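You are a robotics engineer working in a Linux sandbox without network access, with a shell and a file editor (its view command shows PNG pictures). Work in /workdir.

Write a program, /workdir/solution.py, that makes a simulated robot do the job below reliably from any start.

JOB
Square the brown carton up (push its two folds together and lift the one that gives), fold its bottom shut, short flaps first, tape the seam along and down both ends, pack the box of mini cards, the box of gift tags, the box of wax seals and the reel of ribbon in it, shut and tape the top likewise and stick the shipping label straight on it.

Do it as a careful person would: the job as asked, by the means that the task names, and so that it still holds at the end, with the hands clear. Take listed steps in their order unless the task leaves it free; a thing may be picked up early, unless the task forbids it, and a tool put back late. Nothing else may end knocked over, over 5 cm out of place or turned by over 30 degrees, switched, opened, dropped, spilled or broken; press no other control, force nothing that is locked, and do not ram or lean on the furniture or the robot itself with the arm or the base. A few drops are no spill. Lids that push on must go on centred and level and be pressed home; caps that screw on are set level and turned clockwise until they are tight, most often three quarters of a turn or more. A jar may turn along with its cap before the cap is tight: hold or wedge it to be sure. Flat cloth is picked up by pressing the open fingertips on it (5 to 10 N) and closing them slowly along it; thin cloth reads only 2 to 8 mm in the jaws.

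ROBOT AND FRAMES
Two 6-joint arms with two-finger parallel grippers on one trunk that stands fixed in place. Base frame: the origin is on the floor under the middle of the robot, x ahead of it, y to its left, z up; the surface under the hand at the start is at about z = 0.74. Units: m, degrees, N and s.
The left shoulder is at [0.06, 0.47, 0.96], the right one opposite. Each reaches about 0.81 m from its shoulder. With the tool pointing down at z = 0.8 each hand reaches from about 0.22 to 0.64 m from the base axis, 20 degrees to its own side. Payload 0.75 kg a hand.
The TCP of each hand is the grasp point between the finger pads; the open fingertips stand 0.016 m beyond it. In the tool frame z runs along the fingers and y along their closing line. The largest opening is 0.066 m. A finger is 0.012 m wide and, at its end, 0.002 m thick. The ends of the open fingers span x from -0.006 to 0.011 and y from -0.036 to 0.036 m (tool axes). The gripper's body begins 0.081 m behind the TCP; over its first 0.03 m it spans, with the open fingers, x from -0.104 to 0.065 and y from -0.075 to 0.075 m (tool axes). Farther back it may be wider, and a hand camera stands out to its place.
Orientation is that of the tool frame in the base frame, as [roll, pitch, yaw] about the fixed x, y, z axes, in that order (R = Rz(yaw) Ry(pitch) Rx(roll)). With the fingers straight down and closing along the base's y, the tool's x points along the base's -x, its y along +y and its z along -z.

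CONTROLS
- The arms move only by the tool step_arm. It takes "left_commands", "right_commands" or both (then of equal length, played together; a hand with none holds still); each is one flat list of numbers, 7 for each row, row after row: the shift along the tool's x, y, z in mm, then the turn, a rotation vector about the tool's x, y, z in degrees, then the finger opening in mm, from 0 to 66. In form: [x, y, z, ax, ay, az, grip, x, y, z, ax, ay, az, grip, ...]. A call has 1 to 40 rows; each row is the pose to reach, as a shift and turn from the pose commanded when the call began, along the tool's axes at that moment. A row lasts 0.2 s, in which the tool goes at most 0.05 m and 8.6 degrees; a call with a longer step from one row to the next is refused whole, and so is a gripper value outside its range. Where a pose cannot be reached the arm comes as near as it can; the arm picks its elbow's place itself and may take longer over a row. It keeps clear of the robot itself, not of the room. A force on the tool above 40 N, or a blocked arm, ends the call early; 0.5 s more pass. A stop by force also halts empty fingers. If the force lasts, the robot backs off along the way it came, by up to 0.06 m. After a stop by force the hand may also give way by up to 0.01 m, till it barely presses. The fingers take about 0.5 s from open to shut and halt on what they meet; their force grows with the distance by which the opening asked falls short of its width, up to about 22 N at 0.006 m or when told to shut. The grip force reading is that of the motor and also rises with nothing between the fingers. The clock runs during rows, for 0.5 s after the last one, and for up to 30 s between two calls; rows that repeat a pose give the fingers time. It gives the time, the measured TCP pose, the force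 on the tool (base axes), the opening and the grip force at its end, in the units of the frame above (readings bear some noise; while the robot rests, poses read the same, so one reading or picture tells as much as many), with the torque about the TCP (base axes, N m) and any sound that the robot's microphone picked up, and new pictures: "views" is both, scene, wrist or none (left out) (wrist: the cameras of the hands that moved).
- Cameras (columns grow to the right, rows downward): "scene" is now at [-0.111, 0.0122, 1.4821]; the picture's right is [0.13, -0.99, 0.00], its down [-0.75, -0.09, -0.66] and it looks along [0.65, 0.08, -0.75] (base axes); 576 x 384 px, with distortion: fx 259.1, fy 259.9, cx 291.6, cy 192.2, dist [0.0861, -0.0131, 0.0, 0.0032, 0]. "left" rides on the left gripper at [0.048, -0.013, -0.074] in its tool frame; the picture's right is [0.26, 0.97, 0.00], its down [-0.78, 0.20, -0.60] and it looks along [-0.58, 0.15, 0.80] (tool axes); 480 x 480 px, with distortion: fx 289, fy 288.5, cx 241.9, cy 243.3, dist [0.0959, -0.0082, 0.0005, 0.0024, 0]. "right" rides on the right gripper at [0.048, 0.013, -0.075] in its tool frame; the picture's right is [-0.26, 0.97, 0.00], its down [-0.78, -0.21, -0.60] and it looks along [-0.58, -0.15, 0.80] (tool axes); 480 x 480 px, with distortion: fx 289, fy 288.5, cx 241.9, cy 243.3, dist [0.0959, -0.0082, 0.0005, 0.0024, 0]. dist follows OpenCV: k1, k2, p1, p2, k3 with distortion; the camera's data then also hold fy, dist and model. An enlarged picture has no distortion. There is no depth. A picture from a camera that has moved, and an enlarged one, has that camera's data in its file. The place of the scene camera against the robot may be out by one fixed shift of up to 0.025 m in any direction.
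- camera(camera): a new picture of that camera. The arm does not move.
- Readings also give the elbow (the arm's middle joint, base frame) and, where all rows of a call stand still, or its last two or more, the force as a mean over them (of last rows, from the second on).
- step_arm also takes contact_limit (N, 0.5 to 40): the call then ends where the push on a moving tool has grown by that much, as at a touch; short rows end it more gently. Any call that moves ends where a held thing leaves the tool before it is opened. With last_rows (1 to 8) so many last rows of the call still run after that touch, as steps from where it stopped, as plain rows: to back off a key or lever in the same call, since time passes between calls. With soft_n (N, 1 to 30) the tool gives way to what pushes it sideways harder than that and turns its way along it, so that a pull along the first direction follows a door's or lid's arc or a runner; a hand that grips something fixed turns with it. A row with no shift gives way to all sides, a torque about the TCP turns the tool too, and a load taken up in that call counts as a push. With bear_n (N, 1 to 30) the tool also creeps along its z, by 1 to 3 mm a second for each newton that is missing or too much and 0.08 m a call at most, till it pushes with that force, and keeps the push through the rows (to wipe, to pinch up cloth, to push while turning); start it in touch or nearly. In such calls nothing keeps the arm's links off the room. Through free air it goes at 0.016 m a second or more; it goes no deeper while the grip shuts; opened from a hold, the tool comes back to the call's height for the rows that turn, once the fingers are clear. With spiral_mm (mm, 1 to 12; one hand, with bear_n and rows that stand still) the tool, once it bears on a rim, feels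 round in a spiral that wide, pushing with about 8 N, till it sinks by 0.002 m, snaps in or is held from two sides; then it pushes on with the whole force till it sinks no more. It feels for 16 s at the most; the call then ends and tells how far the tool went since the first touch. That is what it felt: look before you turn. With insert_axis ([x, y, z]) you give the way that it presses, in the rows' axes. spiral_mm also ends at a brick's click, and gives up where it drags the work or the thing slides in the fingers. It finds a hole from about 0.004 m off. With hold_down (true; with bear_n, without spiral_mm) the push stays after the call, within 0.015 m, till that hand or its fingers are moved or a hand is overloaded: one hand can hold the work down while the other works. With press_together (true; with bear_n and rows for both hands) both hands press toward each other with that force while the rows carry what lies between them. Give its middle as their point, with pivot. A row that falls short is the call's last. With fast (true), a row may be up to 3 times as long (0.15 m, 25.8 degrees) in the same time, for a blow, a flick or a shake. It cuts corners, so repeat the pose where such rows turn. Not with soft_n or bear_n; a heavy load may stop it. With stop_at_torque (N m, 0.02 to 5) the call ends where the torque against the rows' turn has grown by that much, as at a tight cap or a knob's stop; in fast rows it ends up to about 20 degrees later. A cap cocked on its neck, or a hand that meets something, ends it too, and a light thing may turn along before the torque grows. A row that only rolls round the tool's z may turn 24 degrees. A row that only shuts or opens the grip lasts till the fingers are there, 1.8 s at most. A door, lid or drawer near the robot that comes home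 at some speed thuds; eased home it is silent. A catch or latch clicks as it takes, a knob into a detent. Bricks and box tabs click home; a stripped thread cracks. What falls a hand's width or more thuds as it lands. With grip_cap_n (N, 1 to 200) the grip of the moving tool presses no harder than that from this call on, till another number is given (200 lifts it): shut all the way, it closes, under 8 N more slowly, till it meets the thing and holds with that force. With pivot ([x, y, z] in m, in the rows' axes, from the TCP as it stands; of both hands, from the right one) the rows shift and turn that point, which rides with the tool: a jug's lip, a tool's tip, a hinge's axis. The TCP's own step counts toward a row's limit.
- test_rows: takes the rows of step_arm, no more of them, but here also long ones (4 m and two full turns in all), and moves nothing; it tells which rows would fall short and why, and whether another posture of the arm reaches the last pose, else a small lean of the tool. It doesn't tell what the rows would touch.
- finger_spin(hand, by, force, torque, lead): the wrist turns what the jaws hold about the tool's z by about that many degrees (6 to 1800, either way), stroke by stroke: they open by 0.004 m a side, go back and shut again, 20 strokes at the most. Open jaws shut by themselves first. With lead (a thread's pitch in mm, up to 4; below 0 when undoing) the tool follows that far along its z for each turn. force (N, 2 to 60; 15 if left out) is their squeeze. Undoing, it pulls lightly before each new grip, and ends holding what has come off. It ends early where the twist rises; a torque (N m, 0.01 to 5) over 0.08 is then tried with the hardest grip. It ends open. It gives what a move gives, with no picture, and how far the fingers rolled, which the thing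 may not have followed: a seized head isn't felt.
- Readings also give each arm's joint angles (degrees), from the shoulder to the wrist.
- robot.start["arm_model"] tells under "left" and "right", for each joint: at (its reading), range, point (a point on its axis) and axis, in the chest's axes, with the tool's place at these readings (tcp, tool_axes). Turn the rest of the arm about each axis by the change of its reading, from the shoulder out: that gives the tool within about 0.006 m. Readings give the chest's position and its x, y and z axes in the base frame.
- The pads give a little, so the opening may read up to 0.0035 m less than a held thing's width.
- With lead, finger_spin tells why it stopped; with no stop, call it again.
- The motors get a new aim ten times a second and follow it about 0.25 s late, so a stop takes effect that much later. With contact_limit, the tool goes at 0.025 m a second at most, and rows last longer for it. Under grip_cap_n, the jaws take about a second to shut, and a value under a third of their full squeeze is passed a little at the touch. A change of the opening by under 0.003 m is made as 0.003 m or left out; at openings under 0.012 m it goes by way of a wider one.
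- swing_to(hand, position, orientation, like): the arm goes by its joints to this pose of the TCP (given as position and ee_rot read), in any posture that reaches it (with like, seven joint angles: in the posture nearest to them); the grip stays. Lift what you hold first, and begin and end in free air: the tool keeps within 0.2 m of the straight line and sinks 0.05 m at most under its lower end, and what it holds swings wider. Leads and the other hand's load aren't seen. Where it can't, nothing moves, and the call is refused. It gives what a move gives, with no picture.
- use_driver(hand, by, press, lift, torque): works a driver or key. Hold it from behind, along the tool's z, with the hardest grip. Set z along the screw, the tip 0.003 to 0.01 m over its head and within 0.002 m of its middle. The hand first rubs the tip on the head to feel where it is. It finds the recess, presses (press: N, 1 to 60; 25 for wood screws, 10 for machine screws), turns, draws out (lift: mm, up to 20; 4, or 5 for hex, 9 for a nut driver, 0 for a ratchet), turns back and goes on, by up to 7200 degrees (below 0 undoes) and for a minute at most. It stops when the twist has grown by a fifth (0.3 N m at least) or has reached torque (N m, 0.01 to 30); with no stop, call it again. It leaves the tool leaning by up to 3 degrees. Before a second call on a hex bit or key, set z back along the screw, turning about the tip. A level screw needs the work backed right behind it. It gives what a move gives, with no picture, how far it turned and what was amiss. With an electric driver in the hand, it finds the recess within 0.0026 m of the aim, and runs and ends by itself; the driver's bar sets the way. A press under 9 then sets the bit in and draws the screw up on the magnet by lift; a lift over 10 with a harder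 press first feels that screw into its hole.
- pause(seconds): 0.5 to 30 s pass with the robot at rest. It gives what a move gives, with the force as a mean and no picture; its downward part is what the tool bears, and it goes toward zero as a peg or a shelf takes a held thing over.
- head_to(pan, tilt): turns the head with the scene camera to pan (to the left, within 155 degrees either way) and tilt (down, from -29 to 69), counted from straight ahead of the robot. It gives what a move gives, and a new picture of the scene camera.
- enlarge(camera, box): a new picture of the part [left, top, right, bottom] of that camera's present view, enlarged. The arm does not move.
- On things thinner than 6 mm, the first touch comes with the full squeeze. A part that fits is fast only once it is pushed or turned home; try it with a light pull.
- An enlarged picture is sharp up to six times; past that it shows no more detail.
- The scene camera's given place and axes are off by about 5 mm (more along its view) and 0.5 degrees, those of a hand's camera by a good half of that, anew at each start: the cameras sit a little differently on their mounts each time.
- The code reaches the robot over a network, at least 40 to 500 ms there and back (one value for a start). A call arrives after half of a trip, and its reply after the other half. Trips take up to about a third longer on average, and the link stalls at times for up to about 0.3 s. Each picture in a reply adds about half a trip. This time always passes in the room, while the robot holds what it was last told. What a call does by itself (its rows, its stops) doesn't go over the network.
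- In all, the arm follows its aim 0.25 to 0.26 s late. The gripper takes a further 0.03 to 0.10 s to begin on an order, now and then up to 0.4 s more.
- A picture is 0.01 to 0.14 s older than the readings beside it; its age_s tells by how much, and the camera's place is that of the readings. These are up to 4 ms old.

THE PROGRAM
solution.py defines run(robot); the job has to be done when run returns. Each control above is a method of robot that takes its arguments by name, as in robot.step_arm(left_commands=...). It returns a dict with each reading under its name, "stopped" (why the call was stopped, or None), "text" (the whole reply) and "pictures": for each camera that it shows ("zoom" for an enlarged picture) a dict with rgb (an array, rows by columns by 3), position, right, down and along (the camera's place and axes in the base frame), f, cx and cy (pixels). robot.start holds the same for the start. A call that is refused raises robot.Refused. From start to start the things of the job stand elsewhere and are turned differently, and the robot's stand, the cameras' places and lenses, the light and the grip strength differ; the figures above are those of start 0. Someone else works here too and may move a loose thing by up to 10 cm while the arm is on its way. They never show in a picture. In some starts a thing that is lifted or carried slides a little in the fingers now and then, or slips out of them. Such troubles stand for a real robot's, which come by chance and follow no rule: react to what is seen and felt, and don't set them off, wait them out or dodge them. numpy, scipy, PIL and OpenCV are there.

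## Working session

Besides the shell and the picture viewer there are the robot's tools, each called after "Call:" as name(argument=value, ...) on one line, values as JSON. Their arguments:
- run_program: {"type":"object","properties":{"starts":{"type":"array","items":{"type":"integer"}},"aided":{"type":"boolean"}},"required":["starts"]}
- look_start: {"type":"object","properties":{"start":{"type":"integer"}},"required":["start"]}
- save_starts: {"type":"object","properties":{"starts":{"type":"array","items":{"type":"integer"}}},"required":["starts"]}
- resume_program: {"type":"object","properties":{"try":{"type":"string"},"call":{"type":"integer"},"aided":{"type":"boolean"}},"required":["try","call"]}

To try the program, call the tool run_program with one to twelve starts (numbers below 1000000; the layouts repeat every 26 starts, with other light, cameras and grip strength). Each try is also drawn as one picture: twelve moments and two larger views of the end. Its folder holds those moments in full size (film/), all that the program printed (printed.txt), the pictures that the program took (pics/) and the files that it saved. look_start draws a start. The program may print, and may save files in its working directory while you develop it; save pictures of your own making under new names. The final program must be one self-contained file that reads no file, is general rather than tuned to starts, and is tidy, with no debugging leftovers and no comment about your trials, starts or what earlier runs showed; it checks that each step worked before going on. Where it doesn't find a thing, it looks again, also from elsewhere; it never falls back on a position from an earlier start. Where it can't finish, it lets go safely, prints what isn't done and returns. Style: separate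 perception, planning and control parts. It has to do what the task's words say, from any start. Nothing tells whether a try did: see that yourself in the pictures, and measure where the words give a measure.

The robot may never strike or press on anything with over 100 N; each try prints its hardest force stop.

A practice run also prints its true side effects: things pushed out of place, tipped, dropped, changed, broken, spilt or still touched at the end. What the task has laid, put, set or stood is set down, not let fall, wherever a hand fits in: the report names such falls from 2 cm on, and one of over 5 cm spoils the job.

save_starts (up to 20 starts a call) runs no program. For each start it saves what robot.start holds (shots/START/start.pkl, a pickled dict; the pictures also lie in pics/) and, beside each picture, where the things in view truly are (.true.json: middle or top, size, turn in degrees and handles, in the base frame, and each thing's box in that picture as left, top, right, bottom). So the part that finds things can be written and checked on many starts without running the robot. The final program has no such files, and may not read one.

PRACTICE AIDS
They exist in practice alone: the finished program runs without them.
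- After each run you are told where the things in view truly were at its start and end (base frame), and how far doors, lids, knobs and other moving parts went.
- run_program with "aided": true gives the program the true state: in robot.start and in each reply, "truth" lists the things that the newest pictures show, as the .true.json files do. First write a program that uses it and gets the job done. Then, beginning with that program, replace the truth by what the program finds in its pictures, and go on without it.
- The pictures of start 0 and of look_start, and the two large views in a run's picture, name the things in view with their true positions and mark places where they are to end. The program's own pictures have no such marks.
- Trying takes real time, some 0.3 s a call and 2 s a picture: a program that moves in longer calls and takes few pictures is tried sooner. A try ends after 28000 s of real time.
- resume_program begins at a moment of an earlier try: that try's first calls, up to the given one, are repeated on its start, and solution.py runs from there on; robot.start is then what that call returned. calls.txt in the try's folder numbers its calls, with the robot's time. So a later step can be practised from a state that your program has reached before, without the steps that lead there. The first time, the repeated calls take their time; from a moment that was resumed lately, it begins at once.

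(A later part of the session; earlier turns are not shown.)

```bash
cd /workdir && cat dev/job.py
```

```text
class Job:
    def __init__(self, rig):
        self.rig, self.eyes = rig, Eyes(rig)

    def park(self, *sides):
        for s in sides or SIDES:
            if norm(self.rig.goal(s).p - parked(s).p) > 0.01:
                self.rig.swing(s, parked(s))

    def locate_flat(self):
        self.park()
        place = find_flat(self.eyes.scene())
        if place is None:
            raise Trouble('the flat carton is not to be seen')
        view = self.eyes.close_up(vec(*place[:2], TABLE), 0.2)
        return fit_flat(view, place)[0], view

    def calibrate(self):
        """Learns the errors of joints and cameras from pictures of the flat carton."""
        rig = self.rig
        for _ in range(3):
            rig.calibration = Calibration()
            place, view = self.locate_flat()
            sights = [('scene', view, None, sight_flat(view, place))]
            for side in SIDES:
                for pose in calibration_poses(side, vec(*place[:2], TABLE)):
                    rig.swing(side, pose)
                    rig.call('pause', seconds=0.5)
                    view = self.eyes.hand(side)
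                    sights.append((side, view, rig.joints(side), sight_flat(view, place)))
                self.park(side)
            if norm((self.locate_flat()[0] - place) * (1, 1, 0.003)) < 0.003:
                _, miss = rig.calibration.fit([s for s in sights if s[3] is not None], place)
                print('calibration', miss, [s[3] is not None for s in sights], rig.calibration.zero, rig.calibration.mount)
                if miss < 0.002:
                    for side in SIDES:
                        rig.swing(side, parked(side))
                    return
        raise Trouble('the cameras and arms could not be calibrated')

    def see_lying(self, front, corner):
        """The front wall's frame and the corner's angle of the lying carton, which is about as given."""
        view = self.eyes.close_up(front.p + 0.06 * Z, 0.19)
        fits = [fit_faces([view], lambda x: lying_carton(*x).faces(), (*front.p[:2], yaw_of(front), guess), (0.015, 0.015, 5, 12))
                for guess in (corner, corner - 12, corner + 12)]
        x, share = max(fits, key=lambda fit: fit[1])
        note(self, 'lying', x, share)
        return level(x[0], x[1], TABLE, x[2]), x[3], share

    def lift_fold(self, place):
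        """Pushes the two folds together and lifts the one that gives. Returns the frame of the front wall."""
        rig = self.rig
        front = level(place[0], place[1], TABLE, place[2]) @ Pose(-SHORT / 2 * X)
        rig.swing('left', stop_pose(front, 0.02, 0.12, 73), *(stop_pose(front, 0, 0, pitch) for pitch in (73, 60, 48, 36)))
        rig.swing('right', lift_pose(front, 0, 0.16, 0.12), *(lift_pose(front, a, 0.12) for a in range(0, 151, 15)))
        for height in (0.002, 0.0035, 0.001, 0.003, 0.002):
            rig.go({'left': stop_pose(front, 0.004, 0.016, 73), 'right': lift_pose(front, 0, 0.152, 0.016)}, grip=50)
            rig.settle(*SIDES)
            rig.go({'left': stop_pose(front, 0.004, -0.004, 73), 'right': lift_pose(front, 0, 0.152, height)}, speed=0.05)
            rig.settle('right')
            for radius in np.arange(0.124, 0.103, -0.004):
                rig.go({'right': lift_pose(front, 0, radius, height)}, speed=0.04)
                if norm(rig.force('right')) > 24:
                    break
            rig.show('pushed', ['right']); print(radius, rig.force('right'))
            start, fold = rig.goal('right'), front @ (-LONG / 2 * X)
            rig.go({'right': [Pose(start.turned(front.R[:, 1], -a, fold).p, start.R) for a in (4, 8, 12, 15)]}, speed=0.04)
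            rig.show('lift', ['right']); print(rig.force('right'))
            seen, corner, share = self.see_lying(front, 38)
            if corner > 25 and share > 0.6:
                return seen
            rig.go({'right': [lift_pose(front, 10, 0.135), lift_pose(front, 2, 0.148), lift_pose(front, 0, 0.16, 0.02)]}, speed=0.06)
            front = self.see_lying(front, 3)[0]
        raise Trouble('the fold does not rise')

    def square(self, place):
        """Opens the carton and bends its creases past square for so long that it stays square."""
        rig, front = self.rig, self.lift_fold(place)
        for _ in range(3):
            rig.go({'left': stop_pose(front, -0.004, 0.002, 36)})
            rig.go({'right': [lift_pose(front, a, 0.118) for a in range(50, 121, 10)]}, speed=0.08)
            rig.go({'left': [stop_pose(front, 0.05, 0.03, 36), stop_pose(front, 0.11, 0.15, 36)]})
            front, angle = self.see_lying(front, 122)[0], 136.0
            for _ in range(3):
                rig.go({'right': lift_pose(front, angle, 0.12)}, speed=0.05)
                front, corner, _ = self.see_lying(front, 132)
                if corner > WIDEST - 1:
                    break
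                angle += 1 + WIDEST - corner
            rig.call('pause', seconds=5)
            rig.go({'right': [lift_pose(front, a, 0.12) for a in np.linspace(angle, 70, 7)] + [lift_pose(front, 45, 0.22)]}, speed=0.12)
            front, corner, _ = self.see_lying(front, 89)
            if corner > 87.5:
                return front, corner
            rig.go({'left': [stop_pose(front, 0.05, 0.03, 36), stop_pose(front, 0.01, 0.005, 36)], 'right': lift_pose(front, 50, 0.15)})
        raise Trouble('the carton does not stay square')

    def see_standing(self, flaps, spread=10):
        """Fits the standing carton, with its upper flaps at about these angles."""
        view = self.eyes.close_up(self.rim.p - 0.02 * Z, 0.17)
        start = (*self.rim.p[:2], yaw_of(self.rim), 90, *flaps)
        x, share = fit_faces([view], lambda x: standing_carton(self.upright, *x).faces(), start, (0.015, 0.015, 6, 5) + (spread,) * 4,
                             (0.03, 0.02, 0.012, 0.007, 0.004))
        note(self, 'standing', x, share)
        self.rim, self.corner, self.flaps = self.rim_at(x), x[3], x[4:]
        return share

    def rim_at(self, place):
        return level(place[0], place[1], TABLE + DEEP + (CARD if self.upright else 0.0705), place[2])

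    def stand_up(self, front, corner):
        """Takes the carton by a flap and stands it upside down on the site."""
        rig, start = self.rig, lying_carton(*front.p[:2], yaw_of(front), corner).pose
        start = start.shifted(SHORT / 2 * cos(corner) * start.R[:, 0])
        poses = standing_up(start, SITE)
        way = [flap_pinch(pose, 0, 14 - 1.4 * i) for i, pose in enumerate(poses)]
        before = [flap_pinch(start, 0.06, 22).shifted(0.08 * Z), flap_pinch(start, 0.05, 20)]
        rig.go({'right': rig.goal('right').shifted(0.08 * Z)})
        self.park('right')
        rig.swing('left', *before, *way)
        rig.go({'left': before[1]}, grip=45)
        rig.settle('left')
        rig.go({'left': way[0]}, speed=0.08)
        rig.jaws('left', 0)
        rig.show('pinch', ['left'])
        rig.go({'left': way[1:]}, speed=0.1)
        rig.settle('left')
        rig.go({'left': way[-1].shifted(-0.041 * Z)}, speed=0.04)
        rig.jaws('left', 30)
        rig.go({'left': [flap_pinch(poses[-1], back, 0).shifted(-0.04 * Z) for back in (0.04, 0.11)]})
        self.upright = False
        self.rim = self.rim_at(SITE)
        self.park('left')
        self.see_standing((0, 0, 0, 0), 4)

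    def fold_short_flaps(self, start=0):
        """Pushes both short flaps in at once, then creases each between the jaws until it stays down."""
        rig = self.rig
        for s in SIDES:
            rig.swing(s, short_flap_pose(self.rim, s, start, 0.14, 0.06), *(short_flap_pose(self.rim, s, a) for a in (start, 45, 90)))
        rig.go({s: short_flap_pose(self.rim, s, start, gap=0.025) for s in SIDES}, grip=0)
        rig.settle(*SIDES)
        rig.go({s: [short_flap_pose(self.rim, s, a) for a in np.linspace(start, 88, 7)] for s in SIDES}, speed=0.05)
        rig.show('short')
        rig.go({s: [short_flap_pose(self.rim, s, a) for a in (70, 40)] + [short_flap_pose(self.rim, s, 0, 0.13, 0.05)] for s in SIDES}, speed=0.1)
        self.park()
        self.see_standing((0, 48, 0, 48))
        for s in SIDES:
            self.crease(s)

    def crease(self, side):
        rig = self.rig
        rig.swing(side, pliers_pose(self.rim, side, 0.1))
        rig.go({side: pliers_pose(self.rim, side, 0.06)}, grip=46)
        rig.settle(side)
        rig.go({side: pliers_pose(self.rim, side, -0.036)}, speed=0.05)
        rig.show('pliers', [side])
        for opening in (25, 15, 15, 46):
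            rig.jaws(side, opening)
        rig.go({side: pliers_pose(self.rim, side, 0.1)}, speed=0.1)
        self.park(side)
        self.flaps[SHORT_FLAP[side]] = 92
        self.see_standing(self.flaps)

    def fold_long_flaps(self, start=0):
        """Pushes both long flaps down, and leaves the left hand holding them across the seam."""
        rig, rim = self.rig, self.rim
        steps = {'left': ((0.014, 0.052), (0.034, 0.046), (0.044, 0.036), (0.048, 0.02), (0.048, 0.0)),
                 'right': ((0.012, 0.052), (0.03, 0.046), (0.039, 0.034), (0.04, 0.016), (0.038, -0.002))}
        out = -0.06 * sin(-start) - 0.02
        for s in SIDES:
            rig.swing(s, long_flap_pose(rim, s, out - 0.03, 0.14), *(long_flap_pose(rim, s, *step) for step in steps[s]))
        rig.go({s: long_flap_pose(rim, s, out, 0.052 * cos(start)) for s in SIDES}, grip=0)
        rig.settle(*SIDES)
        rig.go({s: [long_flap_pose(rim, s, *step) for step in steps[s]] for s in SIDES}, speed=0.05)
        rig.go({'left': [long_flap_pose(rim, 'left', 0.045, 0.03), long_flap_pose(rim, 'left', 0.03, 0.065)]}, speed=0.1)
        rig.go({'left': hold_pose(rim, 0.045, 0.018, 0.052)}, grip=66)
        rig.settle('left')
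        rig.go({'left': [hold_pose(rim, 0.045, *step) for step in ((0.012, 0.036), (0.002, 0.018), (-0.002, -0.028))]}, speed=0.05)
        rig.show('hold'); rig.look(rim.p, 0.15, 'hold')
        rig.go({'right': [long_flap_pose(rim, 'right', 0.04, 0.025), long_flap_pose(rim, 'right', -0.06, 0.1)]}, speed=0.1)
        self.park('right')
        rig.show('bridge', ['left'])
        self.see_standing((90, 92, 90, 92), 3)

    def see_gun(self, near=None):
        score, gun = find_gun(self.eyes.scene(), near)
        score, gun = find_gun(self.eyes.close_up(gun.p, 0.2), gun.p)
        print('gun', score, gun)
        return gun

    def see_grip(self):
        hand = self.rig.pose('right')
        score, grip = fit_held_gun(self.eyes.close_up(hand.p - 0.09 * Z, 0.17), hand)
        print('grip', score, grip)
        self.grip = grip_on_gun(*grip)
        return grip[0]

    def take_gun(self):
        """Picks the gun up, and tilts the hand until the gun has swung to the angle that suits taping."""
        rig = self.rig
        self.gun_home = gun = self.see_gun()
        way = [gun_lifted(gun, rise, 80 - 0.35 * rise) for rise in range(0, 71, 10)]
        rig.swing('right', way[0].shifted(0.15 * Z), *way)
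        rig.go({'right': way[0].shifted(0.05 * Z)}, grip=44)
        rig.settle('right')
        print('again', find_gun(self.eyes.close_up(gun.p, 0.2), gun.p))
        rig.go({'right': way[0]}, speed=0.05)
        rig.jaws('right', 0)
        rig.go({'right': way[1:] + [way[-1].shifted(0.1 * Z)]}, speed=0.1)
        pitch = 22
        for _ in range(4):
            rig.go({'right': gun_shown(pitch)}, spin=25)
            angle = self.see_grip()
            if angle > 37:
                break
            pitch -= 42 - angle
        rig.go({'right': gun_shown(90 - angle)}, spin=25)
        self.see_grip()

    def put_gun(self):
        """Stands the gun on its nose where that lay, and lets it swing down between the fingers."""
        rig = self.rig
        rig.go({'right': gun_shown(48)}, spin=25)
        angle = self.see_grip()
        way = [gun_lifted(self.gun_home, rise, np.interp(rise, (0, 70), (78, 70 - angle)), self.grip @ PINCH) for rise in range(70, -1, -5)]
        rig.go({'right': [way[0].shifted(0.1 * Z), way[0].shifted(0.02 * Z)]}, spin=25)
        rig.settle('right')
        gun_note(rig, 'over')
        rig.go({'right': [pose.shifted(-0.002 * Z) for pose in way]}, speed=0.08, spin=25)
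        rig.jaws('right', 44)
        rig.go({'right': way[-1].shifted(0.12 * Z)}, speed=0.12)
        self.park('right')

    def roller_to(self, *places, **options):
        self.rig.go({'right': [gun_pose(self.rim, *place) @ self.grip for place in places]}, **options)

    def roller(self):
        """Where the roller's axle is read to be, from the middle of the carton's upper face."""
        return self.rim.inv() @ (self.rig.pose('right') @ self.grip.inv() @ ROLLER) - CARD * Z

    def tape_near_end(self):
        """Sticks the tape to the near wall and rolls it up over the edge."""
        rig, set_square = self.rig, (5, 0, 88.5 - self.corner)
        self.roller_to((0, 0.05, 3, -0.11), (-0.15, 0.05, 3, -0.06), (-0.145, 0.02, *set_square), (-0.14, -0.052, *set_square))
        rig.settle('right')
        self.roller_to((-0.068, -0.052, *set_square), speed=0.04)
        tape_note(self, 'in')
        self.roller_to((-0.068, -0.012, *set_square), speed=0.02)
        for up in (0.008, 0.014, 0.02, 0.026):
            self.roller_to((-0.088, up), speed=0.02)
            if self.roller()[2] > 0.015:
                break
        self.roller_to((-0.088, -0.01, 3, -0.007, 0, -0.5), (-0.05, -0.01, 3, -0.007, 0, -0.5), speed=0.025)
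        tape_note(self, 'top')

    def tape_along(self):
        rig, rim = self.rig, self.rim
        rig.go({'left': [hold_pose(rim, 0.045, 0, 0.02), hold_pose(rim, 0.03, 0.06, 0.03, -70), hold_pose(rim, 0, 0.055, 0.02, -75)]}, speed=0.08)
        rig.go({'left': hold_pose(rim, 0, 0.055, -0.03, -75)}, speed=0.05)
        self.roller_to((0.1, -0.01, 3, -0.007, 0, -0.5), speed=0.03)
        tape_note(self, 'end')

    def tape_far_end(self):
        rig, turn = self.rig, 90 - self.corner
        self.roller_to((0.104, -0.008), (0.104, 0.016), speed=0.03)
        self.roller_to((0.11, 0.018, 20), (0.118, 0.018, 45), (0.128, 0.014, 70, 0, turn), (0.126, -0.018, 70, 0, turn), speed=0.04, spin=20)
        self.roller_to((0.094, -0.018, 70, 0, turn), speed=0.025)
        tape_note(self, 'in')
        self.roller_to((0.094, -0.036, 70, 0, turn), speed=0.02)
        tape_note(self, 'down')
        self.roller_to((0.1, -0.042, 45, 0, turn), (0.1, -0.048, 28, 0, turn), speed=0.03, spin=18)
        tape_note(self, 'tilt')
        self.roller_to((0.145, -0.048, 25, 0, turn), (0.16, 0.08, 3), speed=0.06, spin=20)
```

```bash
cd /workdir && cat dev/dbg.py dev/clear.py dev/geo.py; cat /tmp/f.py; cat dev/mk.sh dev/lg.sh
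```

```text
import os, json, pickle, builtins, warnings, time, traceback, copyreg, io
warnings.filterwarnings('ignore')
np.set_printoptions(precision=4,suppress=True,linewidth=200)
def print(*a,**k):
    with open('log.txt','a') as f: builtins.print(*a,file=f)
def truth_of(reply):
    return {t['name']: t for t in (reply.get('truth') or [])}
def f3(v): return np.round(np.asarray(v,float),4).tolist()
def mm(v): return np.round(1000*np.asarray(v,float),1).tolist()
def pack(o):
    if isinstance(o,dict): return {k:pack(v) for k,v in o.items()}
    if type(o) in (list,tuple): return type(o)(pack(v) for v in o)
    if isinstance(o,View): return {'__c':'View','K':o.K,'dist':o.dist,'pose':pack(o.pose),'shape':o.light.shape}
    if hasattr(o,'__dict__'): return {'__c':type(o).__name__,**pack(o.__dict__)}
    return o.copy() if isinstance(o,np.ndarray) else o
def unpack(o):
    if isinstance(o,dict):
        d={k:unpack(v) for k,v in o.items() if k!='__c'}
        if '__c' not in o: return d
        c=globals()[o['__c']]; n=c.__new__(c); n.__dict__.update(d)
        if c is View: n.light=np.zeros(d['shape'],np.float32)
        return n
    return type(o)(unpack(v) for v in o) if type(o) in (list,tuple) else o
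class DRig(Rig):
    """Rig with logging, and with its state saved at each call so that tries can be resumed."""
    def __init__(self, robot):
        super().__init__(robot)
        os.makedirs('pic',exist_ok=True); self.trace=[]; self.n=0; self.truth=truth_of(robot.start); self.states={}; self.fresh=self.truth
    def resume(self,run,call):
        S=pickle.load(open(f'/workdir/runs/{run}/state.pkl','rb')); self.states={k:v for k,v in S.items() if k<=call}
        st=unpack(S[call]); self.n=call; self.truth={**st['truth'],**self.truth}
        self.__dict__.update(st['rig']); self.job.__dict__.update(st['job']); self.job.eyes.__dict__.update(st['eyes'])
    def snap(self):
        J=self.job
        self.states[self.n]=pack(dict(rig={k:getattr(self,k) for k in ('arm','grip','calibration','heard')}|{'last':{k:v for k,v in self.last.items() if k not in('pictures','truth','arm_model')}},truth=self.truth,
            job={k:v for k,v in J.__dict__.items() if k not in('rig','eyes')},eyes={k:v for k,v in J.eyes.__dict__.items() if k!='rig'}))
    def dump(self):
        self.snap(); pickle.dump(self.states,open('state.pkl','wb')); pickle.dump(self.trace,open('trace.pkl','wb'))
        if self.trace: print('wall',round(self.trace[-1]['wall']-self.trace[0]['wall']),'s, sim',self.last['t'],'calls',self.n)
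    def call(self,name,**a):
        self.snap()
        r=super().call(name,**a); self.n+=1
        self.truth.update(truth_of(r))
        extra=[l for l in r['text'].split('\n') if not l.startswith(('left_','right_','chest','head pan','t:'))]
        extra=[l[:110] for l in extra if l!='taken' and 'joints allow' not in l and not l.startswith(('stops so far','stopped in'))]
        self.trace.append(dict(n=self.n,name=name,args=a,reply={k:v for k,v in r.items() if k!='pictures'},wall=time.time()))
        for c,p in (r.get('pictures') or {}).items():
            cv2.imwrite(f'pic/{self.n:03d}_{c}.png',p['rgb'][...,::-1]); self.trace[-1].setdefault('pics',{})[c]={k:v for k,v in p.items() if k!='rgb'}
        if r.get('truth'): self.fresh=truth_of(r)
        if (extra and name!='enlarge') or r.get('stopped'): print(f'  #{self.n} {name} stopped={str(r.get("stopped"))[:90]} {extra}')
        return r
    def play(self,tracks,**o):
        for s,t in tracks.items():
            over=max(norm(reach_of(s,P)) for P,_ in t)-STRETCH
            if over>0.002: print(f'  !! #{self.n+1} {s} beyond reach by {over:.3f}')
        return super().play(tracks,**o)
    def show(self,tag='',sides=('left','right')):
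        for s in sides:
            m=self.pose(s); c=self.goal(s)
            print(f'#{self.n} {tag} {s[0]} tip={f3(m@TIP)} err={mm(m@TIP-c@TIP)} rerr={np.round(rotvec(m.R@c.R.T),1).tolist()} w={self.width(s)} gf={self.last[s+"_gripper_force"]} q={self.joints(s).round().astype(int).tolist()}')
    def parts(self,tag=''):
        T=self.fresh; c=T.get('brown carton',{})
        print(f'#{self.n}',tag,'carton',c.get('centre'),c.get('yaw'),c.get('tilt'),' '.join(f"{''.join(w[0] for w in k[13:].split()[:2]).replace('bb','Bb').replace('bt','Bt')}={t['now']}" for k,t in sorted(T.items()) if 'now' in t and (t['now']>2 or t['now']<-2)))
    def look(self,P,radius,tag=None):
        v=self.job.eyes.close_up(np.asarray(P,float),radius)
        if tag is not None: self.parts(tag)
        return v
def experiment(fn,resume=None):
    def run(robot):
        g=DRig(robot); g.job=Job(g)
        if resume: g.resume(*resume)
        try: fn(g,g.job)
        except Exception: print(traceback.format_exc()[-900:])
        finally: g.dump()
    return run
def true_carton(g):
    """frame at the body's centre: x left->right wall, y toward the front wall, z toward the top"""
    T=g.fresh; c=T['brown carton']; F=np.array(c['centre'])
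    ax=lambda n: unit(T['brown carton '+n]['axis']) if 'brown carton '+n in T else None
    ez=None
    for n,s in (('left wall',-1),('back wall',-1),('right wall',-1)):
        if ax(n) is not None: ez=s*ax(n); break
    ex=None
    for n,s in (('back bottom flap',1),('front bottom flap',-1),('back top flap',-1),('front top flap',1)):
        if ax(n) is not None: ex=s*ax(n); break
    if ex is None: ex=heading(c['yaw'])
    ex=unit(ex-ez*(ex@ez)); ey=np.cross(ez,ex)
    w=[T['brown carton '+n]['now'] for n in ('left wall','right wall') if 'brown carton '+n in T] or [180-T['brown carton back wall']['now']]
    a=np.radians(w[0])
    return Pose(F-0.0715*np.sin(a)*ey+0.07*np.cos(a)*ex,np.column_stack([ex,ey,ez])),w[0]
def note(J,tag,x,share):
    g=J.rig
    try:
        C,w=true_carton(g); T=g.fresh; t=f3(T['brown carton']['centre'][:2] if tag=='lying' else C.p[:2])+[round(yaw_of(C),1),w]
        t+=[f"{k.split()[2][0]}{k.split()[3][0]}={v['now']}" for k,v in sorted(T.items()) if 'flap' in k and abs(v['now'])>2]
    except Exception as e: t='no truth'
    print(f'#{g.n}',tag,f3(x[:2]),np.round(x[2:],1).tolist(),round(share,2),'TRUE',*t)

def true_gun(g,guess):
    t=g.fresh['blue tape gun']; c=np.array(t['centre']); h=np.array(t['handles'][0]); tilt=t.get('tilt') or 0
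    def f(x):
        R=from_rotvec(x)@guess.R
        return np.concatenate([(R@HANDLE-(h-c))/0.0005,[(np.degrees(np.arccos(np.clip(R[2,2],-1,1)))-tilt)/0.4],x/15])
    return Pose(c,from_rotvec(least_squares(f,np.zeros(3)).x)@guess.R)
def gun_note(g,tag,psi=40):
    T=g.pose('right')
    if 'blue tape gun' not in g.fresh: print(f'#{g.n}',tag,'gun not in view'); return
    G=true_gun(g,T@grip_on_gun(psi).inv()); M=G.inv()@T
    print(f'#{g.n}',tag,'tcp in gun',mm(M.p),'psi',round(np.degrees(np.arctan2(M.R[2,2],M.R[0,2])),1),'y',np.round(M.R[:,1],2).tolist(),'roller',f3(G@ROLLER),'w',g.width('right'))
    return G
def tape_note(J,tag,s=0.0,radius=0.19):
    g=J.rig; T=g.pose('right'); G0=T@J.grip.inv(); g.look((J.rim.p+G0.p)/2,radius)
    o=f'#{g.n} {tag} kin roller {mm(J.rim.inv()@(G0@ROLLER)-CARD*Z)} w {g.width("right")} F {(J.rim.R.T@g.force("right")).round(0).tolist()}'
    try:
        C,w=true_carton(g); top=level(*C.p[:2],J.rim.p[2]+CARD,yaw_of(C)); o+=f' carton {mm(C.p[:2])} {yaw_of(C):.1f}'
        o+=' '+' '.join(f"{k.split()[2][0]}{k.split()[3][0]}={v['now']}" for k,v in sorted(g.fresh.items()) if 'flap' in k and k.split()[2] in('front','back'))
        G=top.inv()@true_gun(g,G0); o+=f' TRUE roller {mm(G@ROLLER)} beta {np.degrees(np.arcsin(-G.R[0,0])):.1f} side {np.degrees(np.arcsin(G.R[2,2])):.1f} turn {bearing(G.R[:,2])-90+(90-w)*(-1 if J.upright else 1):.1f}'
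    except Exception as e: o+=' ?'+str(e)
    print(o,g.heard[-40:]); g.heard=''
def peek(g,J,s=0.103):
    P=J.rim@vec(s,0,-0.04); R=pointing(58,yaw_of(J.rim)+150,0)
    g.swing('right',camera_on('right',P,R,0.2)); g.call('pause',seconds=0.5); J.eyes.hand('right'); J.park('right')
exec(open('/workdir/dev/tools.py').read())
def box_pts(P,half,step=0.006):
    ax=[np.linspace(-h,h,max(2,int(np.ceil(2*h/step))+1)) for h in half]
    G=np.stack(np.meshgrid(*ax,indexing='ij'),-1).reshape(-1,3)
    return P@G[(np.abs(np.abs(G)-half)<1e-9).any(1)]
def hand_boxes(side):
    sy=-0.013 if side=='left' else 0.013
    return dict(rail=(Pose(vec(0.004,0,-0.092)),vec(0.026,0.075,0.011)),
      plate=(Pose(vec(-0.004,0,-0.095)),vec(0.033,0.045,0.012)),
      motor=(Pose(vec(-0.006,0,-0.15)),vec(0.03,0.028,0.05)),
      d405=(Pose(vec(-0.0874,0,-0.115),rot(Y,25)),vec(0.021,0.021,0.0115)),
      mount=(Pose(vec(-0.055,0,-0.13)),vec(0.025,0.012,0.008)),
      cube=(Pose(vec(0.052,sy,-0.08),rot(Y,-36)),vec(0.009,0.009,0.009)))
def finger_pts(op):
    out=[]
    for z in np.arange(0.016,-0.081,-0.005):
        t=(0.016-z)/0.097; x0,x1=-0.004-0.024*t,0.009+0.01*t; th=0.002+0.024*t
        for s in (1,-1):
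            out+=[(x,s*(op/2+y),z) for x in np.linspace(x0,x1,4) for y in (0,th)]
    return np.array(out)
_H={}
def hand_pts(side,op):
    k=(side,round(op,3))
    if k not in _H:
        d={n:box_pts(*b) for n,b in hand_boxes(side).items()}; f=finger_pts(op)
        d['tip']=f[f[:,2]>-0.012]; d['finger']=f[f[:,2]<=-0.012]; _H[k]=d
    return _H[k]

NAMES=[k+w for k in ('wall','bot','top') for w in ('F','R','B','L')]
def face_dist(faces,pts):
    c,u,v=faces.transpose(1,0,2); n=np.cross(u,v); n/=norm(n)[:,None]
    d=pts[:,None]-c; a=np.clip((d*u).sum(-1)/(u*u).sum(-1),0,1); b=np.clip((d*v).sum(-1)/(v*v).sum(-1),0,1)
    return norm(d-a[...,None]*u-b[...,None]*v).min(0)
def gap(side,T,op,faces,skip=('tip',),ignore=()):
    o=[(round(1000*d),n,NAMES[i]) for n,p in hand_pts(side,op/1000).items() if n not in skip for i,d in enumerate(face_dist(faces,T@p)) if (n,NAMES[i]) not in ignore]
    return min(o)
def allpts(side,T,op): return T@np.vstack(list(hand_pts(side,op/1000).values()))
def deck(side,T,op,x=0.2,z=0.835):
    P=allpts(side,T,op); return round(1000*np.hypot(np.maximum(P[:,0]-x,0),np.maximum(P[:,2]-z,0)).min())
def floor(side,T,op,skip=('tip','finger')):
    return round(1000*(min((T@p)[:,2].min() for n,p in hand_pts(side,op/1000).items() if n not in skip)-TABLE))
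def path(side,poses):
    m,q=posture(side,poses); Q=[]
    for P in poses: q=solve(side,P,q); Q.append(q)
    return f'{m:.0f}/{np.abs(np.array(Q)[:,4]).min():.0f}/{1000*(STRETCH-max(norm(reach_of(side,P)) for P in poses)):.0f}'
def hands(TL,TR,opl=0,opr=0):
    from scipy.spatial import cKDTree
    return round(1000*cKDTree(allpts('left',TL,opl)).query(allpts('right',TR,opr))[0].min())
# offline geometry: gripper as boxes / points, carton as boxes
import itertools
def box_pts(P,half,step=0.006):
    ax=[np.linspace(-h,h,max(2,int(np.ceil(2*h/step))+1)) for h in half]
    G=np.stack(np.meshgrid(*ax,indexing='ij'),-1).reshape(-1,3)
    return P@G[(np.abs(np.abs(G)-half)<1e-9).any(1)]
def hand_boxes(side):
    sy=-0.013 if side=='left' else 0.013
    return dict(rail=(Pose(vec(0.004,0,-0.092)),vec(0.026,0.075,0.011)),
      plate=(Pose(vec(-0.004,0,-0.095)),vec(0.033,0.045,0.012)),
      motor=(Pose(vec(-0.006,0,-0.15)),vec(0.03,0.028,0.05)),
      d405=(Pose(vec(-0.0874,0,-0.115),rot(Y,25)),vec(0.021,0.021,0.0115)),
      mount=(Pose(vec(-0.055,0,-0.13)),vec(0.025,0.012,0.008)),
      cube=(Pose(vec(0.052,sy,-0.08),rot(Y,-36)),vec(0.009,0.009,0.009)))
def finger_pts(op):
    out=[]
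    for z in np.arange(0.016,-0.081,-0.005):
        t=(0.016-z)/0.097; x0,x1=-0.004-0.024*t,0.009+0.01*t; th=0.002+0.024*t
        for s in (1,-1):
            out+=[(x,s*(op/2+y),z) for x in np.linspace(x0,x1,4) for y in (0,th)]
    return np.array(out)
_H={}
def hand_pts(side,op):
    k=(side,round(op,3))
    if k not in _H:
        d={n:box_pts(*b) for n,b in hand_boxes(side).items()}; f=finger_pts(op)
        d['tip']=f[f[:,2]>-0.012]; d['finger']=f[f[:,2]<=-0.012]; _H[k]=d
    return _H[k]
def box_dist(P,half,pts):
    q=np.abs(P.inv()@pts)-half
def carton_boxes(C,short=(0,0),long=(0,0)):
    """C: centre of the body, z up, x along the seam; flaps on the upper side"""
    B={'body':(C,vec(0.103,0.073,0.05))}
    for i,s in enumerate((-1,1)):
        B[f'short{s}']=(C@Pose(vec(s*0.1,0,0.047),rot(Y,-s*short[i]))@Pose(0.035*Z),vec(0.0015,0.067,0.035))
        B[f'long{s}']=(C@Pose(vec(0,s*0.0715,0.051),rot(X,s*long[i]))@Pose(0.035*Z),vec(0.1,0.0015,0.035))
    return B
def clearance(side,T,op,boxes,skip=('tip',)):
    return min((box_dist(*b,T@p).min(),n,m) for n,p in hand_pts(side,op).items() if n not in skip for m,b in boxes.items())
def hand_gap(TL,TR,opl=0,opr=0):
    from scipy.spatial import cKDTree
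    a=TL@np.vstack(list(hand_pts('left',opl).values())); b=TR@np.vstack(list(hand_pts('right',opr).values()))
    return cKDTree(a).query(b)[0].min()
def margin(side,T):
    """(reach margin in m, joint margin in degrees) of the best posture"""
    d=0.6059-np.linalg.norm(T.p-HAND*T.R[:,2]-SHOULDER[side]); best=-99
    for fl in (False,True):
        q=solve(side,T,fl)
        if q is not None: best=max(best,np.minimum(q-LIMITS[:,0],LIMITS[:,1]-q).min())
    return d,best
TIP=vec(0.0025,0,0.016)
def tipat(side,p,pitch,az,roll=0):
    R=rot(Z,az)@rot(Y,90+pitch)@rot(Z,roll); return Pose(p-R@TIP,R)
ROLLER=vec(0.1415,-0.0505,0.0)
def gun_pose(roller,m_az,beta):
    m=heading(m_az); b=np.radians(beta); x=-(Z*np.cos(b)+m*np.sin(b)); z=np.cross(Z,m)
    R=np.column_stack([x,np.cross(z,x),z]); return Pose(roller-R@ROLLER,R)
def grip_on_gun(psi,x=-0.102):
    a=np.radians(psi); return Pose(vec(x,-0.019,0),tool_axes(vec(np.cos(a),0,np.sin(a)),y=Y))
_a=np.radians(np.arange(0,360,10))
GUN=np.vstack([box_pts(Pose(vec(-0.089,-0.019,0)),vec(0.065,0.011,0.016),0.01)]+[np.column_stack([c[0]+r*np.cos(_a),c[1]+r*np.sin(_a),0*_a+z]) for c,r in (((0.036,0.0075),0.055),(ROLLER,0.012)) for z in (-0.029,0,0.026)])
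def arm_line(side,T):
    """points and radii along the links"""
    q=solve(side,T); e,w,_=chain(side,q); s=np.linspace(0,1,12)[:,None]
    return np.vstack([SHOULDER[side]+s*(e-SHOULDER[side]),e+s*(w-e),w+s[:5]*2.75*(T.p-0.13*T.R[:,2]-w)]),0.04
def arm_gap(TL,TR,opl=0,opr=22,extra=None):
    from scipy.spatial import cKDTree
    a=TL@np.vstack(list(hand_pts('left',opl/1000).values()))[::3]; b=TR@np.vstack(list(hand_pts('right',opr/1000).values()))[::3]
    if extra is not None: b=np.vstack([b,extra])
    la,r=arm_line('left',TL); lb,_=arm_line('right',TR); ta=cKDTree(a); tl=cKDTree(la)
    return min(ta.query(b)[0].min(),ta.query(lb)[0].min()-r,tl.query(b)[0].min()-r,tl.query(lb)[0].min()-2*r)
exec(open('/workdir/dev/clear.py').read())
L=pickle.load(open('/workdir/dev/layouts.pkl','rb'))
def feeder(side,T,op,s):
    x,y,yaw=L[s]['L']; F=level(x,y,0,yaw+90); P=F.inv()@allpts(side,T,op)
    return round(1000*norm(np.maximum(np.abs(P-vec(0.02,0,0.7775))-vec(0.07,0.06,0.0375),0)).min())
def resting(x,y,yaw,roll):
    """roll 0 = upright"""
    R=rot(Z,yaw)@rot(X,roll); low=min((R@vec(0,a*0.073,b))[2] for a in (1,-1) for b in (-0.053,0.1205))
    return Pose(vec(x,y,TABLE-low),R)
def roll(a,b,r0,r1):
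    return [resting(*(np.array(a)+t*(np.array(b)-a)),r0+t*(r1-r0)).shifted(0.015*min(1,4*t,4*(1-t))*Z) for t in np.linspace(0,1,9)]
S=np.array([0.355,-0.04,-50])
for d,off in ((-1,0.05),(1,-0.02)):
  M=S+np.array([*(off*heading(40)[:2]),0])
  for cone,t0 in ((35,45),(45,45),(45,35),(45,55),(52,45)):
   for rp,ra in ((50,-25),):
    o=[]
    for a,b,r0 in ((S,M,180),(M,S,180+90*d)):
        C=roll(a,b,r0,r0+90*d); ax=vec(0,0,0.012)
        R0=rot(Z,a[2])@rot(X,-d*t0)@pointing(cone,0)
        hl=C[0].inv()@tip_at(C[0]@(ax-0.103*X)+TIP_HALF*R0[:,0],R0)
        TL=[c@hl for c in C]; TR=[]
        for c in C:
            R=pointing(rp,yaw_of(c)+180+ra); TR.append(tip_at(c@(ax+0.103*X)+TIP_HALF*R[:,0],R))
        F=[Carton(c,90,[90]*4,[0]*4).faces() for c in C]
        o.append(f"L {path('left',TL)} deck {min(deck('left',T,0.066) for T in TL)} floor {min(floor('left',T,0.066) for T in TL)} gap {min(gap('left',T,66,f)[0] for T,f in zip(TL,F))} R {path('right',TR)} gap {min(gap('right',T,0,f)[0] for T,f in zip(TR,F))} feeder {[min(feeder('right',T,0,s) for T in TR) for s in (6,22,23)]} xmin {min(rim(f)[0][:,0].min() for f in F):.3f}")
    print(d,cone,t0,' | '.join(o))
#!/bin/bash
# usage: mk.sh experiment.py
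cd /workdir; cat dev/base.py dev/camera.py dev/shapes.py dev/find.py dev/plan.py dev/motion.py dev/eyes.py dev/job.py dev/dbg.py "$@" > solution.py; python3 -m py_compile solution.py; python3 -m pyflakes solution.py 2>/dev/null | grep undefined
exit 0
#!/bin/bash
n=$(ls /workdir/runs | tail -1 | cut -c1-3); [ -n "$1" ] && n=$(printf %03d $1)
for d in /workdir/runs/${n}_start${2:-*}; do echo "== $d"; grep -v '^calibration' $d/log.txt | cut -c1-260; done
```

```bash
cd /workdir && ls runs/076_start16 runs/076_start16/pic runs/076_start16/film; cat dev/find.py | sed -n 1,210p
```

```text
runs/076_start16:
calls.txt
film
film.png
log.txt
pic
pics
printed.txt
solution.py
state.pkl
trace.pkl

runs/076_start16/film:
00_219s.png
01_232s.png
02_245s.png
03_246s.png
04_261s.png
05_276s.png
06_276s.png
07_291s.png
08_307s.png
09_324s.png
10_342s.png
11_357s.png

runs/076_start16/pic:
159_scene.png
160_zoom.png
166_zoom.png
169_zoom.png
172_zoom.png
174_zoom.png
179_zoom.png
184_zoom.png
188_zoom.png
193_zoom.png
195_zoom.png
197_zoom.png
206_zoom.png
215_right.png
219_zoom.png
GOODS = {  # size, inset of the top's coloured border, hue, least colour strength
    'box of mini cards': (vec(0.095, 0.056, 0.034), 0.0078, 27, 0.16),
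    'box of gift tags': (vec(0.085, 0.046, 0.028), 0.0065, -54, 0.12),
    'box of wax seals': (vec(0.060, 0.050, 0.030), 0.0060, 178, 0.16),
    'reel of ribbon': (vec(0.054, 0.054, 0.028), 0.0035, -36, 0.55)}
REEL = 'reel of ribbon'
ROLL, HANDLE, ROLLER = vec(0.036, 0.0075, 0), vec(-0.089, -0.019, 0), vec(0.1415, -0.0505, 0)
GUN_HEIGHT, FEEDER_TOP = TABLE + 0.029, TABLE + 0.075


def ground_map(view, z, step, middle=(0.52, 0.0), half=(0.34, 0.66)):
    """The view as a map of the plane at height z: its points and their colours."""
    xs, ys = (m + np.arange(-h, h, step) for m, h in zip(middle, half))
    grid = np.stack(np.meshgrid(xs, ys, [z], indexing='ij'), -1)[:, :, 0]
    return grid, view.sample(view.colours, view.project(grid))


def oblong(length, width):
    return lambda x, y: np.maximum(np.abs(x) - length / 2, np.abs(y) - width / 2)


def disc(radius):
    return lambda x, y: np.hypot(x, y) - radius


def best_match(grid, likeness, shape, ring, turns):
    """Where on a map a shape stands out most from the ring round it: the score and the pose."""
    step = grid[1, 0, 0] - grid[0, 0, 0]
    n = int(np.hypot(1 - shape(1.0, 0.0) + ring, 1 - shape(0.0, 1.0) + ring) / step) + 1
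    x, y = np.mgrid[-n:n + 1, -n:n + 1] * step
    found = []
    for turn in turns:
        out = shape(x * cos(turn) + y * sin(turn), y * cos(turn) - x * sin(turn))
        inside = ramp(out, step / 2, -step / 2)
        around = (1 - inside) * ramp(out, ring + step / 2, ring - step / 2)
        inside = inside * (out > -1.5 * ring)
        score = cv2.filter2D(likeness.astype(np.float32), -1, inside / inside.sum() - around / around.sum(),
                             borderType=cv2.BORDER_CONSTANT)
        at = np.unravel_index(score.argmax(), score.shape)
        found.append((score[at], level(*grid[at], turn)))
    return max(found, key=lambda f: f[0])


def find_shape(view, z, likeness, shape, ring, turns, near=None):
    """A coarse search of the table, or of the place near, and a fine one."""
    area = {} if near is None else dict(middle=near[:2], half=(0.17, 0.17))
    grid, colours = ground_map(view, z, 0.002, **area)
    _, pose = best_match(grid, likeness(colours), shape, ring, turns)
    grid, colours = ground_map(view, z, 0.0007, pose.p[:2], (0.075, 0.075))
    return best_match(grid, likeness(colours), shape, ring, yaw_of(pose) + np.arange(-4, 4.1, 1.0) if len(turns) > 1 else turns)


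def find_good(view, name, floor=TABLE, near=None):
    """The score and the pose of the middle of a good's top."""
    size, border, hue, strength = GOODS[name]
    if name == REEL:
        return find_shape(view, floor + size[2], lambda c: hue_like(c, hue, strength), disc(size[0] / 2 - border), border, [0], near)
    return find_shape(view, floor + size[2], lambda c: -hue_like(c, hue, strength), oblong(*(size[:2] - 2 * border)), border,
                      np.arange(-90, 90, 6.0), near)


def find_label(view, near=None):
    """The score and the pose of the label on its feeder, with x pointing from its free end to the other."""
    return max((find_shape(view, FEEDER_TOP, lambda c: ramp(np.nan_to_num(c[..., 0], nan=grey), grey - 0.15, grey + 0.15),
                           oblong(0.1, 0.06), 0.004, np.arange(-50, 51, 5.0), near) for grey in (-0.4, -0.7, -1.0)), key=lambda f: f[0])


def find_gun(view, near=None):
    """The score and the pose of the lying tape gun, from the blue core of its roll and its blue handle."""
    def blue(colours):
        return hue_like(colours, 178, 0.4)

    score, core = find_shape(view, GUN_HEIGHT + 0.025, lambda c: (blue(c) - hue_like(c, 3, 0.45)) / 2, disc(0.0375), 0.012, [0], near)
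    grid, colours = ground_map(view, GUN_HEIGHT, 0.001, core.p[:2], (0.24, 0.24))
    span = norm(grid[..., :2] - core.p[:2])
    count, labels, stats, centres = cv2.connectedComponentsWithStats(np.uint8((blue(colours) > 0.5) & (span > 0.085) & (span < 0.17)))
    if count < 2:
        return 0.0, core
    handle = grid[labels == 1 + stats[1:, cv2.CC_STAT_AREA].argmax()]
    out = np.median(span[labels == 1 + stats[1:, cv2.CC_STAT_AREA].argmax()])
    yaw = bearing(core.p - handle.mean(0)) - np.degrees(np.arcsin((ROLL - HANDLE)[1] / out))
    return score * min(1.0, len(handle) / 1500), level(*core.p[:2], GUN_HEIGHT, yaw) @ Pose(-ROLL)


def grip_on_gun(angle, along=-0.085, up=-0.005):
    """The hand on the gun's handle, in the gun's frame; the angle counts from the handle toward the roll's axis."""
    return Pose(vec(along, HANDLE[1], up), tool_axes(vec(cos(angle), 0, sin(angle)), y=Y))


def fit_held_gun(view, hand):
    """How the gun sits between the fingers, from the outlines of its handle and roll: the score and the grip's numbers."""
    turns = np.arange(0, 360, 10)
    roll = np.array([ROLL + 0.055 * heading(a) + z * Z for a in turns for z in (-0.024, 0.024)])
    handle = HANDLE + np.array(list(itertools.product((-1, 1), repeat=3))) * (0.064, 0.0105, 0.015)
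    blue, orange = hue_like(view.colours, 178, 0.3), hue_like(view.colours, 0, 0.75)
    hidden = ramp(view.light, -1.0, -1.4) * (1 - blue) * (1 - orange)
    parts = [(handle, np.cumsum(2 * blue - 1 + hidden, 1)), (roll, np.cumsum(2 * orange - 1 + blue + hidden, 1))]

    def score(grip):
        gun, total = hand @ grip_on_gun(*grip).inv(), 0.0
        for points, sums in parts:
            hull = cv2.convexHull(np.float32(view.project(gun @ points)))[:, 0].astype(float)
            step = np.roll(hull, -1, 0) - hull
            line = (hull[:, None] + np.linspace(0.01, 0.99, 50)[:, None] * step[:, None]) - (0.5, 0)
            total += map_coordinates(sums, (line[..., 1], line[..., 0]), order=1, mode='nearest').mean(1) @ step[:, 1]
        return total / view.scale(gun.p) ** 2 / 0.013

    start, unit_step = vec(max(range(0, 100, 4), key=lambda angle: score((angle,))), -0.085, -0.005), vec(3, 0.006, 0.006)
    fit = minimize(lambda x: -score(start + x * unit_step), np.zeros(3), method='Nelder-Mead',
                   options=dict(initial_simplex=np.vstack([np.zeros(3), np.eye(3)]), xatol=0.02, fatol=1e-4))
    return -fit.fun, start + fit.x * unit_step


def flat_carton(x, y, yaw):
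    """The flat carton with its middle there and its back wall toward yaw."""
    way = heading(yaw)
    return Carton(Pose(vec(x, y, TABLE + 0.0052), np.column_stack([way, -Z, np.cross(Z, way)])), 2.0)


def find_flat(view):
    """Middle and direction of the flat carton, to half a turn, or None."""
    grid, colours = ground_map(view, TABLE + 0.008, 0.006)
    score, pose = best_match(grid, card_like(colours) - table_like(colours), oblong(LONG + SHORT, DEEP + 2 * FLAP), 0.03,
                             np.arange(-90, 90, 5.0))
    return vec(*pose.p[:2], yaw_of(pose)) if score > 1.0 else None


def fit_flat(view, place):
    """Refines the flat carton's place, and tells its two ends apart by the slots between the upper flaps."""
    def build(x):
        return flat_carton(*x).faces()

    def slots(x):
        across = np.concatenate([np.linspace(0.06, 0.11, 12), -np.linspace(0.06, 0.11, 12)])
        points = np.stack(np.meshgrid((SHORT - LONG) / 2 + np.linspace(-0.014, 0.014, 29), across, [0]), -1)[:, :, 0]
        light = view.sample(view.light, view.project(level(x[0], x[1], TABLE + 0.009, x[2]) @ points))
        return np.nanmedian(np.nanmedian(light, 1) - np.nanmin(light, 1))

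    fits = [fit_faces([view], build, place + vec(0, 0, turn), (0.02, 0.02, 6)) for turn in (0, 180)]
    x, share = max(fits, key=lambda fit: slots(fit[0]))
    return vec(x[0], x[1], wrap(x[2])), share


def sight_flat(view, place):
    """Pairs points on the flat carton's edges, in its own frame, with the edges in a picture from an uncertain place."""
    carton = flat_carton(*place)

    def build(x):
        move = Pose(view.pose.p) @ nudge(x) @ Pose(-view.pose.p)
        return Carton(move @ carton.pose, carton.corner).faces()

    fits = [fit_faces([view], build, np.zeros(6), (0.02, 0.02, 0.02, 5, 5, 5), reaches)
            for reaches in ((0.04, 0.025, 0.015, 0.008, 0.004, 0.003), (0.02, 0.012, 0.007, 0.004, 0.003))]
    x, share = max(fits, key=lambda fit: fit[1])
    use, normal, px, weight, scale = match_edges(view, build(x), 0.003)
    keep = weight > 0.2
    if share < 0.45 or keep.sum() < 30:
        return None
    return rim(Carton(Pose(np.zeros(3)), carton.corner).faces())[0][use][keep], normal[keep] / scale[keep, None], px[keep]


class Calibration:
    """The errors of the joints' zeros and of the cameras' mounts."""

    def __init__(self):
        self.zero = {s: np.zeros(6) for s in SIDES}
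        self.mount = {camera: np.zeros(6) for camera in SIDES + ('scene',)}

    def correction(self, side, q):
        """The move from where a hand is read to where it is."""
        return chain(side, q + self.zero[side])[2] @ chain(side, q)[2].inv()

    def camera(self, name, pose, q):
        pose = pose @ nudge(self.mount[name])
        return self.correction(name, q) @ pose if name in SIDES else pose

    def fit(self, sights, place):
        """Sights are (camera, view, joints, edge pairs) of the flat carton. Returns its place and the typical miss."""
        zero, mount = vec(1.0, 0.5, 0.5, 3, 1.2, 3), vec(0.002, 0.002, 0.005, 0.3, 0.3, 0.3)
        spread = np.concatenate([zero, zero, mount, mount, (0.015, 0.015, 0.015, 0.5, 0.5, 0.5, 0.05, 0.05, 5)])

        def misses(x):
            values = x * spread
            self.zero = dict(zip(SIDES, values[:12].reshape(2, 6)))
            self.mount = dict(zip(SIDES + ('scene',), values[12:30].reshape(3, 6)))
            carton, parts = flat_carton(*(place + values[30:])).pose, []
            for name, view, q, (points, normal, px) in sights:
                seen = view.pose @ self.camera(name, view.pose, q).inv() @ carton
                parts.append(((view.project(seen @ points) - px) * normal).sum(1) / 0.002)
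            return np.concatenate(parts + [x])

        x = least_squares(misses, np.zeros(len(spread)), loss='soft_l1', f_scale=0.6, diff_step=None, max_nfev=25).x
        return place + (x * spread)[30:], 0.002 * np.median(np.abs(misses(x)[:-len(x)]))


def lying_carton(x, y, yaw, corner):
    """The opened carton lying on its front wall, whose middle is at x, y."""
    way = heading(yaw)
    middle = vec(x, y, TABLE + CARD) + SHORT / 2 * (cos(corner) * way + sin(corner) * Z)
    return Carton(Pose(middle, np.column_stack([way, -Z, np.cross(Z, way)])), corner)


def standing_carton(upright, x, y, yaw, corner, *flaps):
    """The carton on its shut bottom, or else upside down on its open flaps; flaps are the angles of the upper four."""
    height = TABLE + DEEP / 2 + (CARD if upright else 0.0705)
    return Carton(level(x, y, height, yaw), corner, [90 * upright] * 4, flaps)
```

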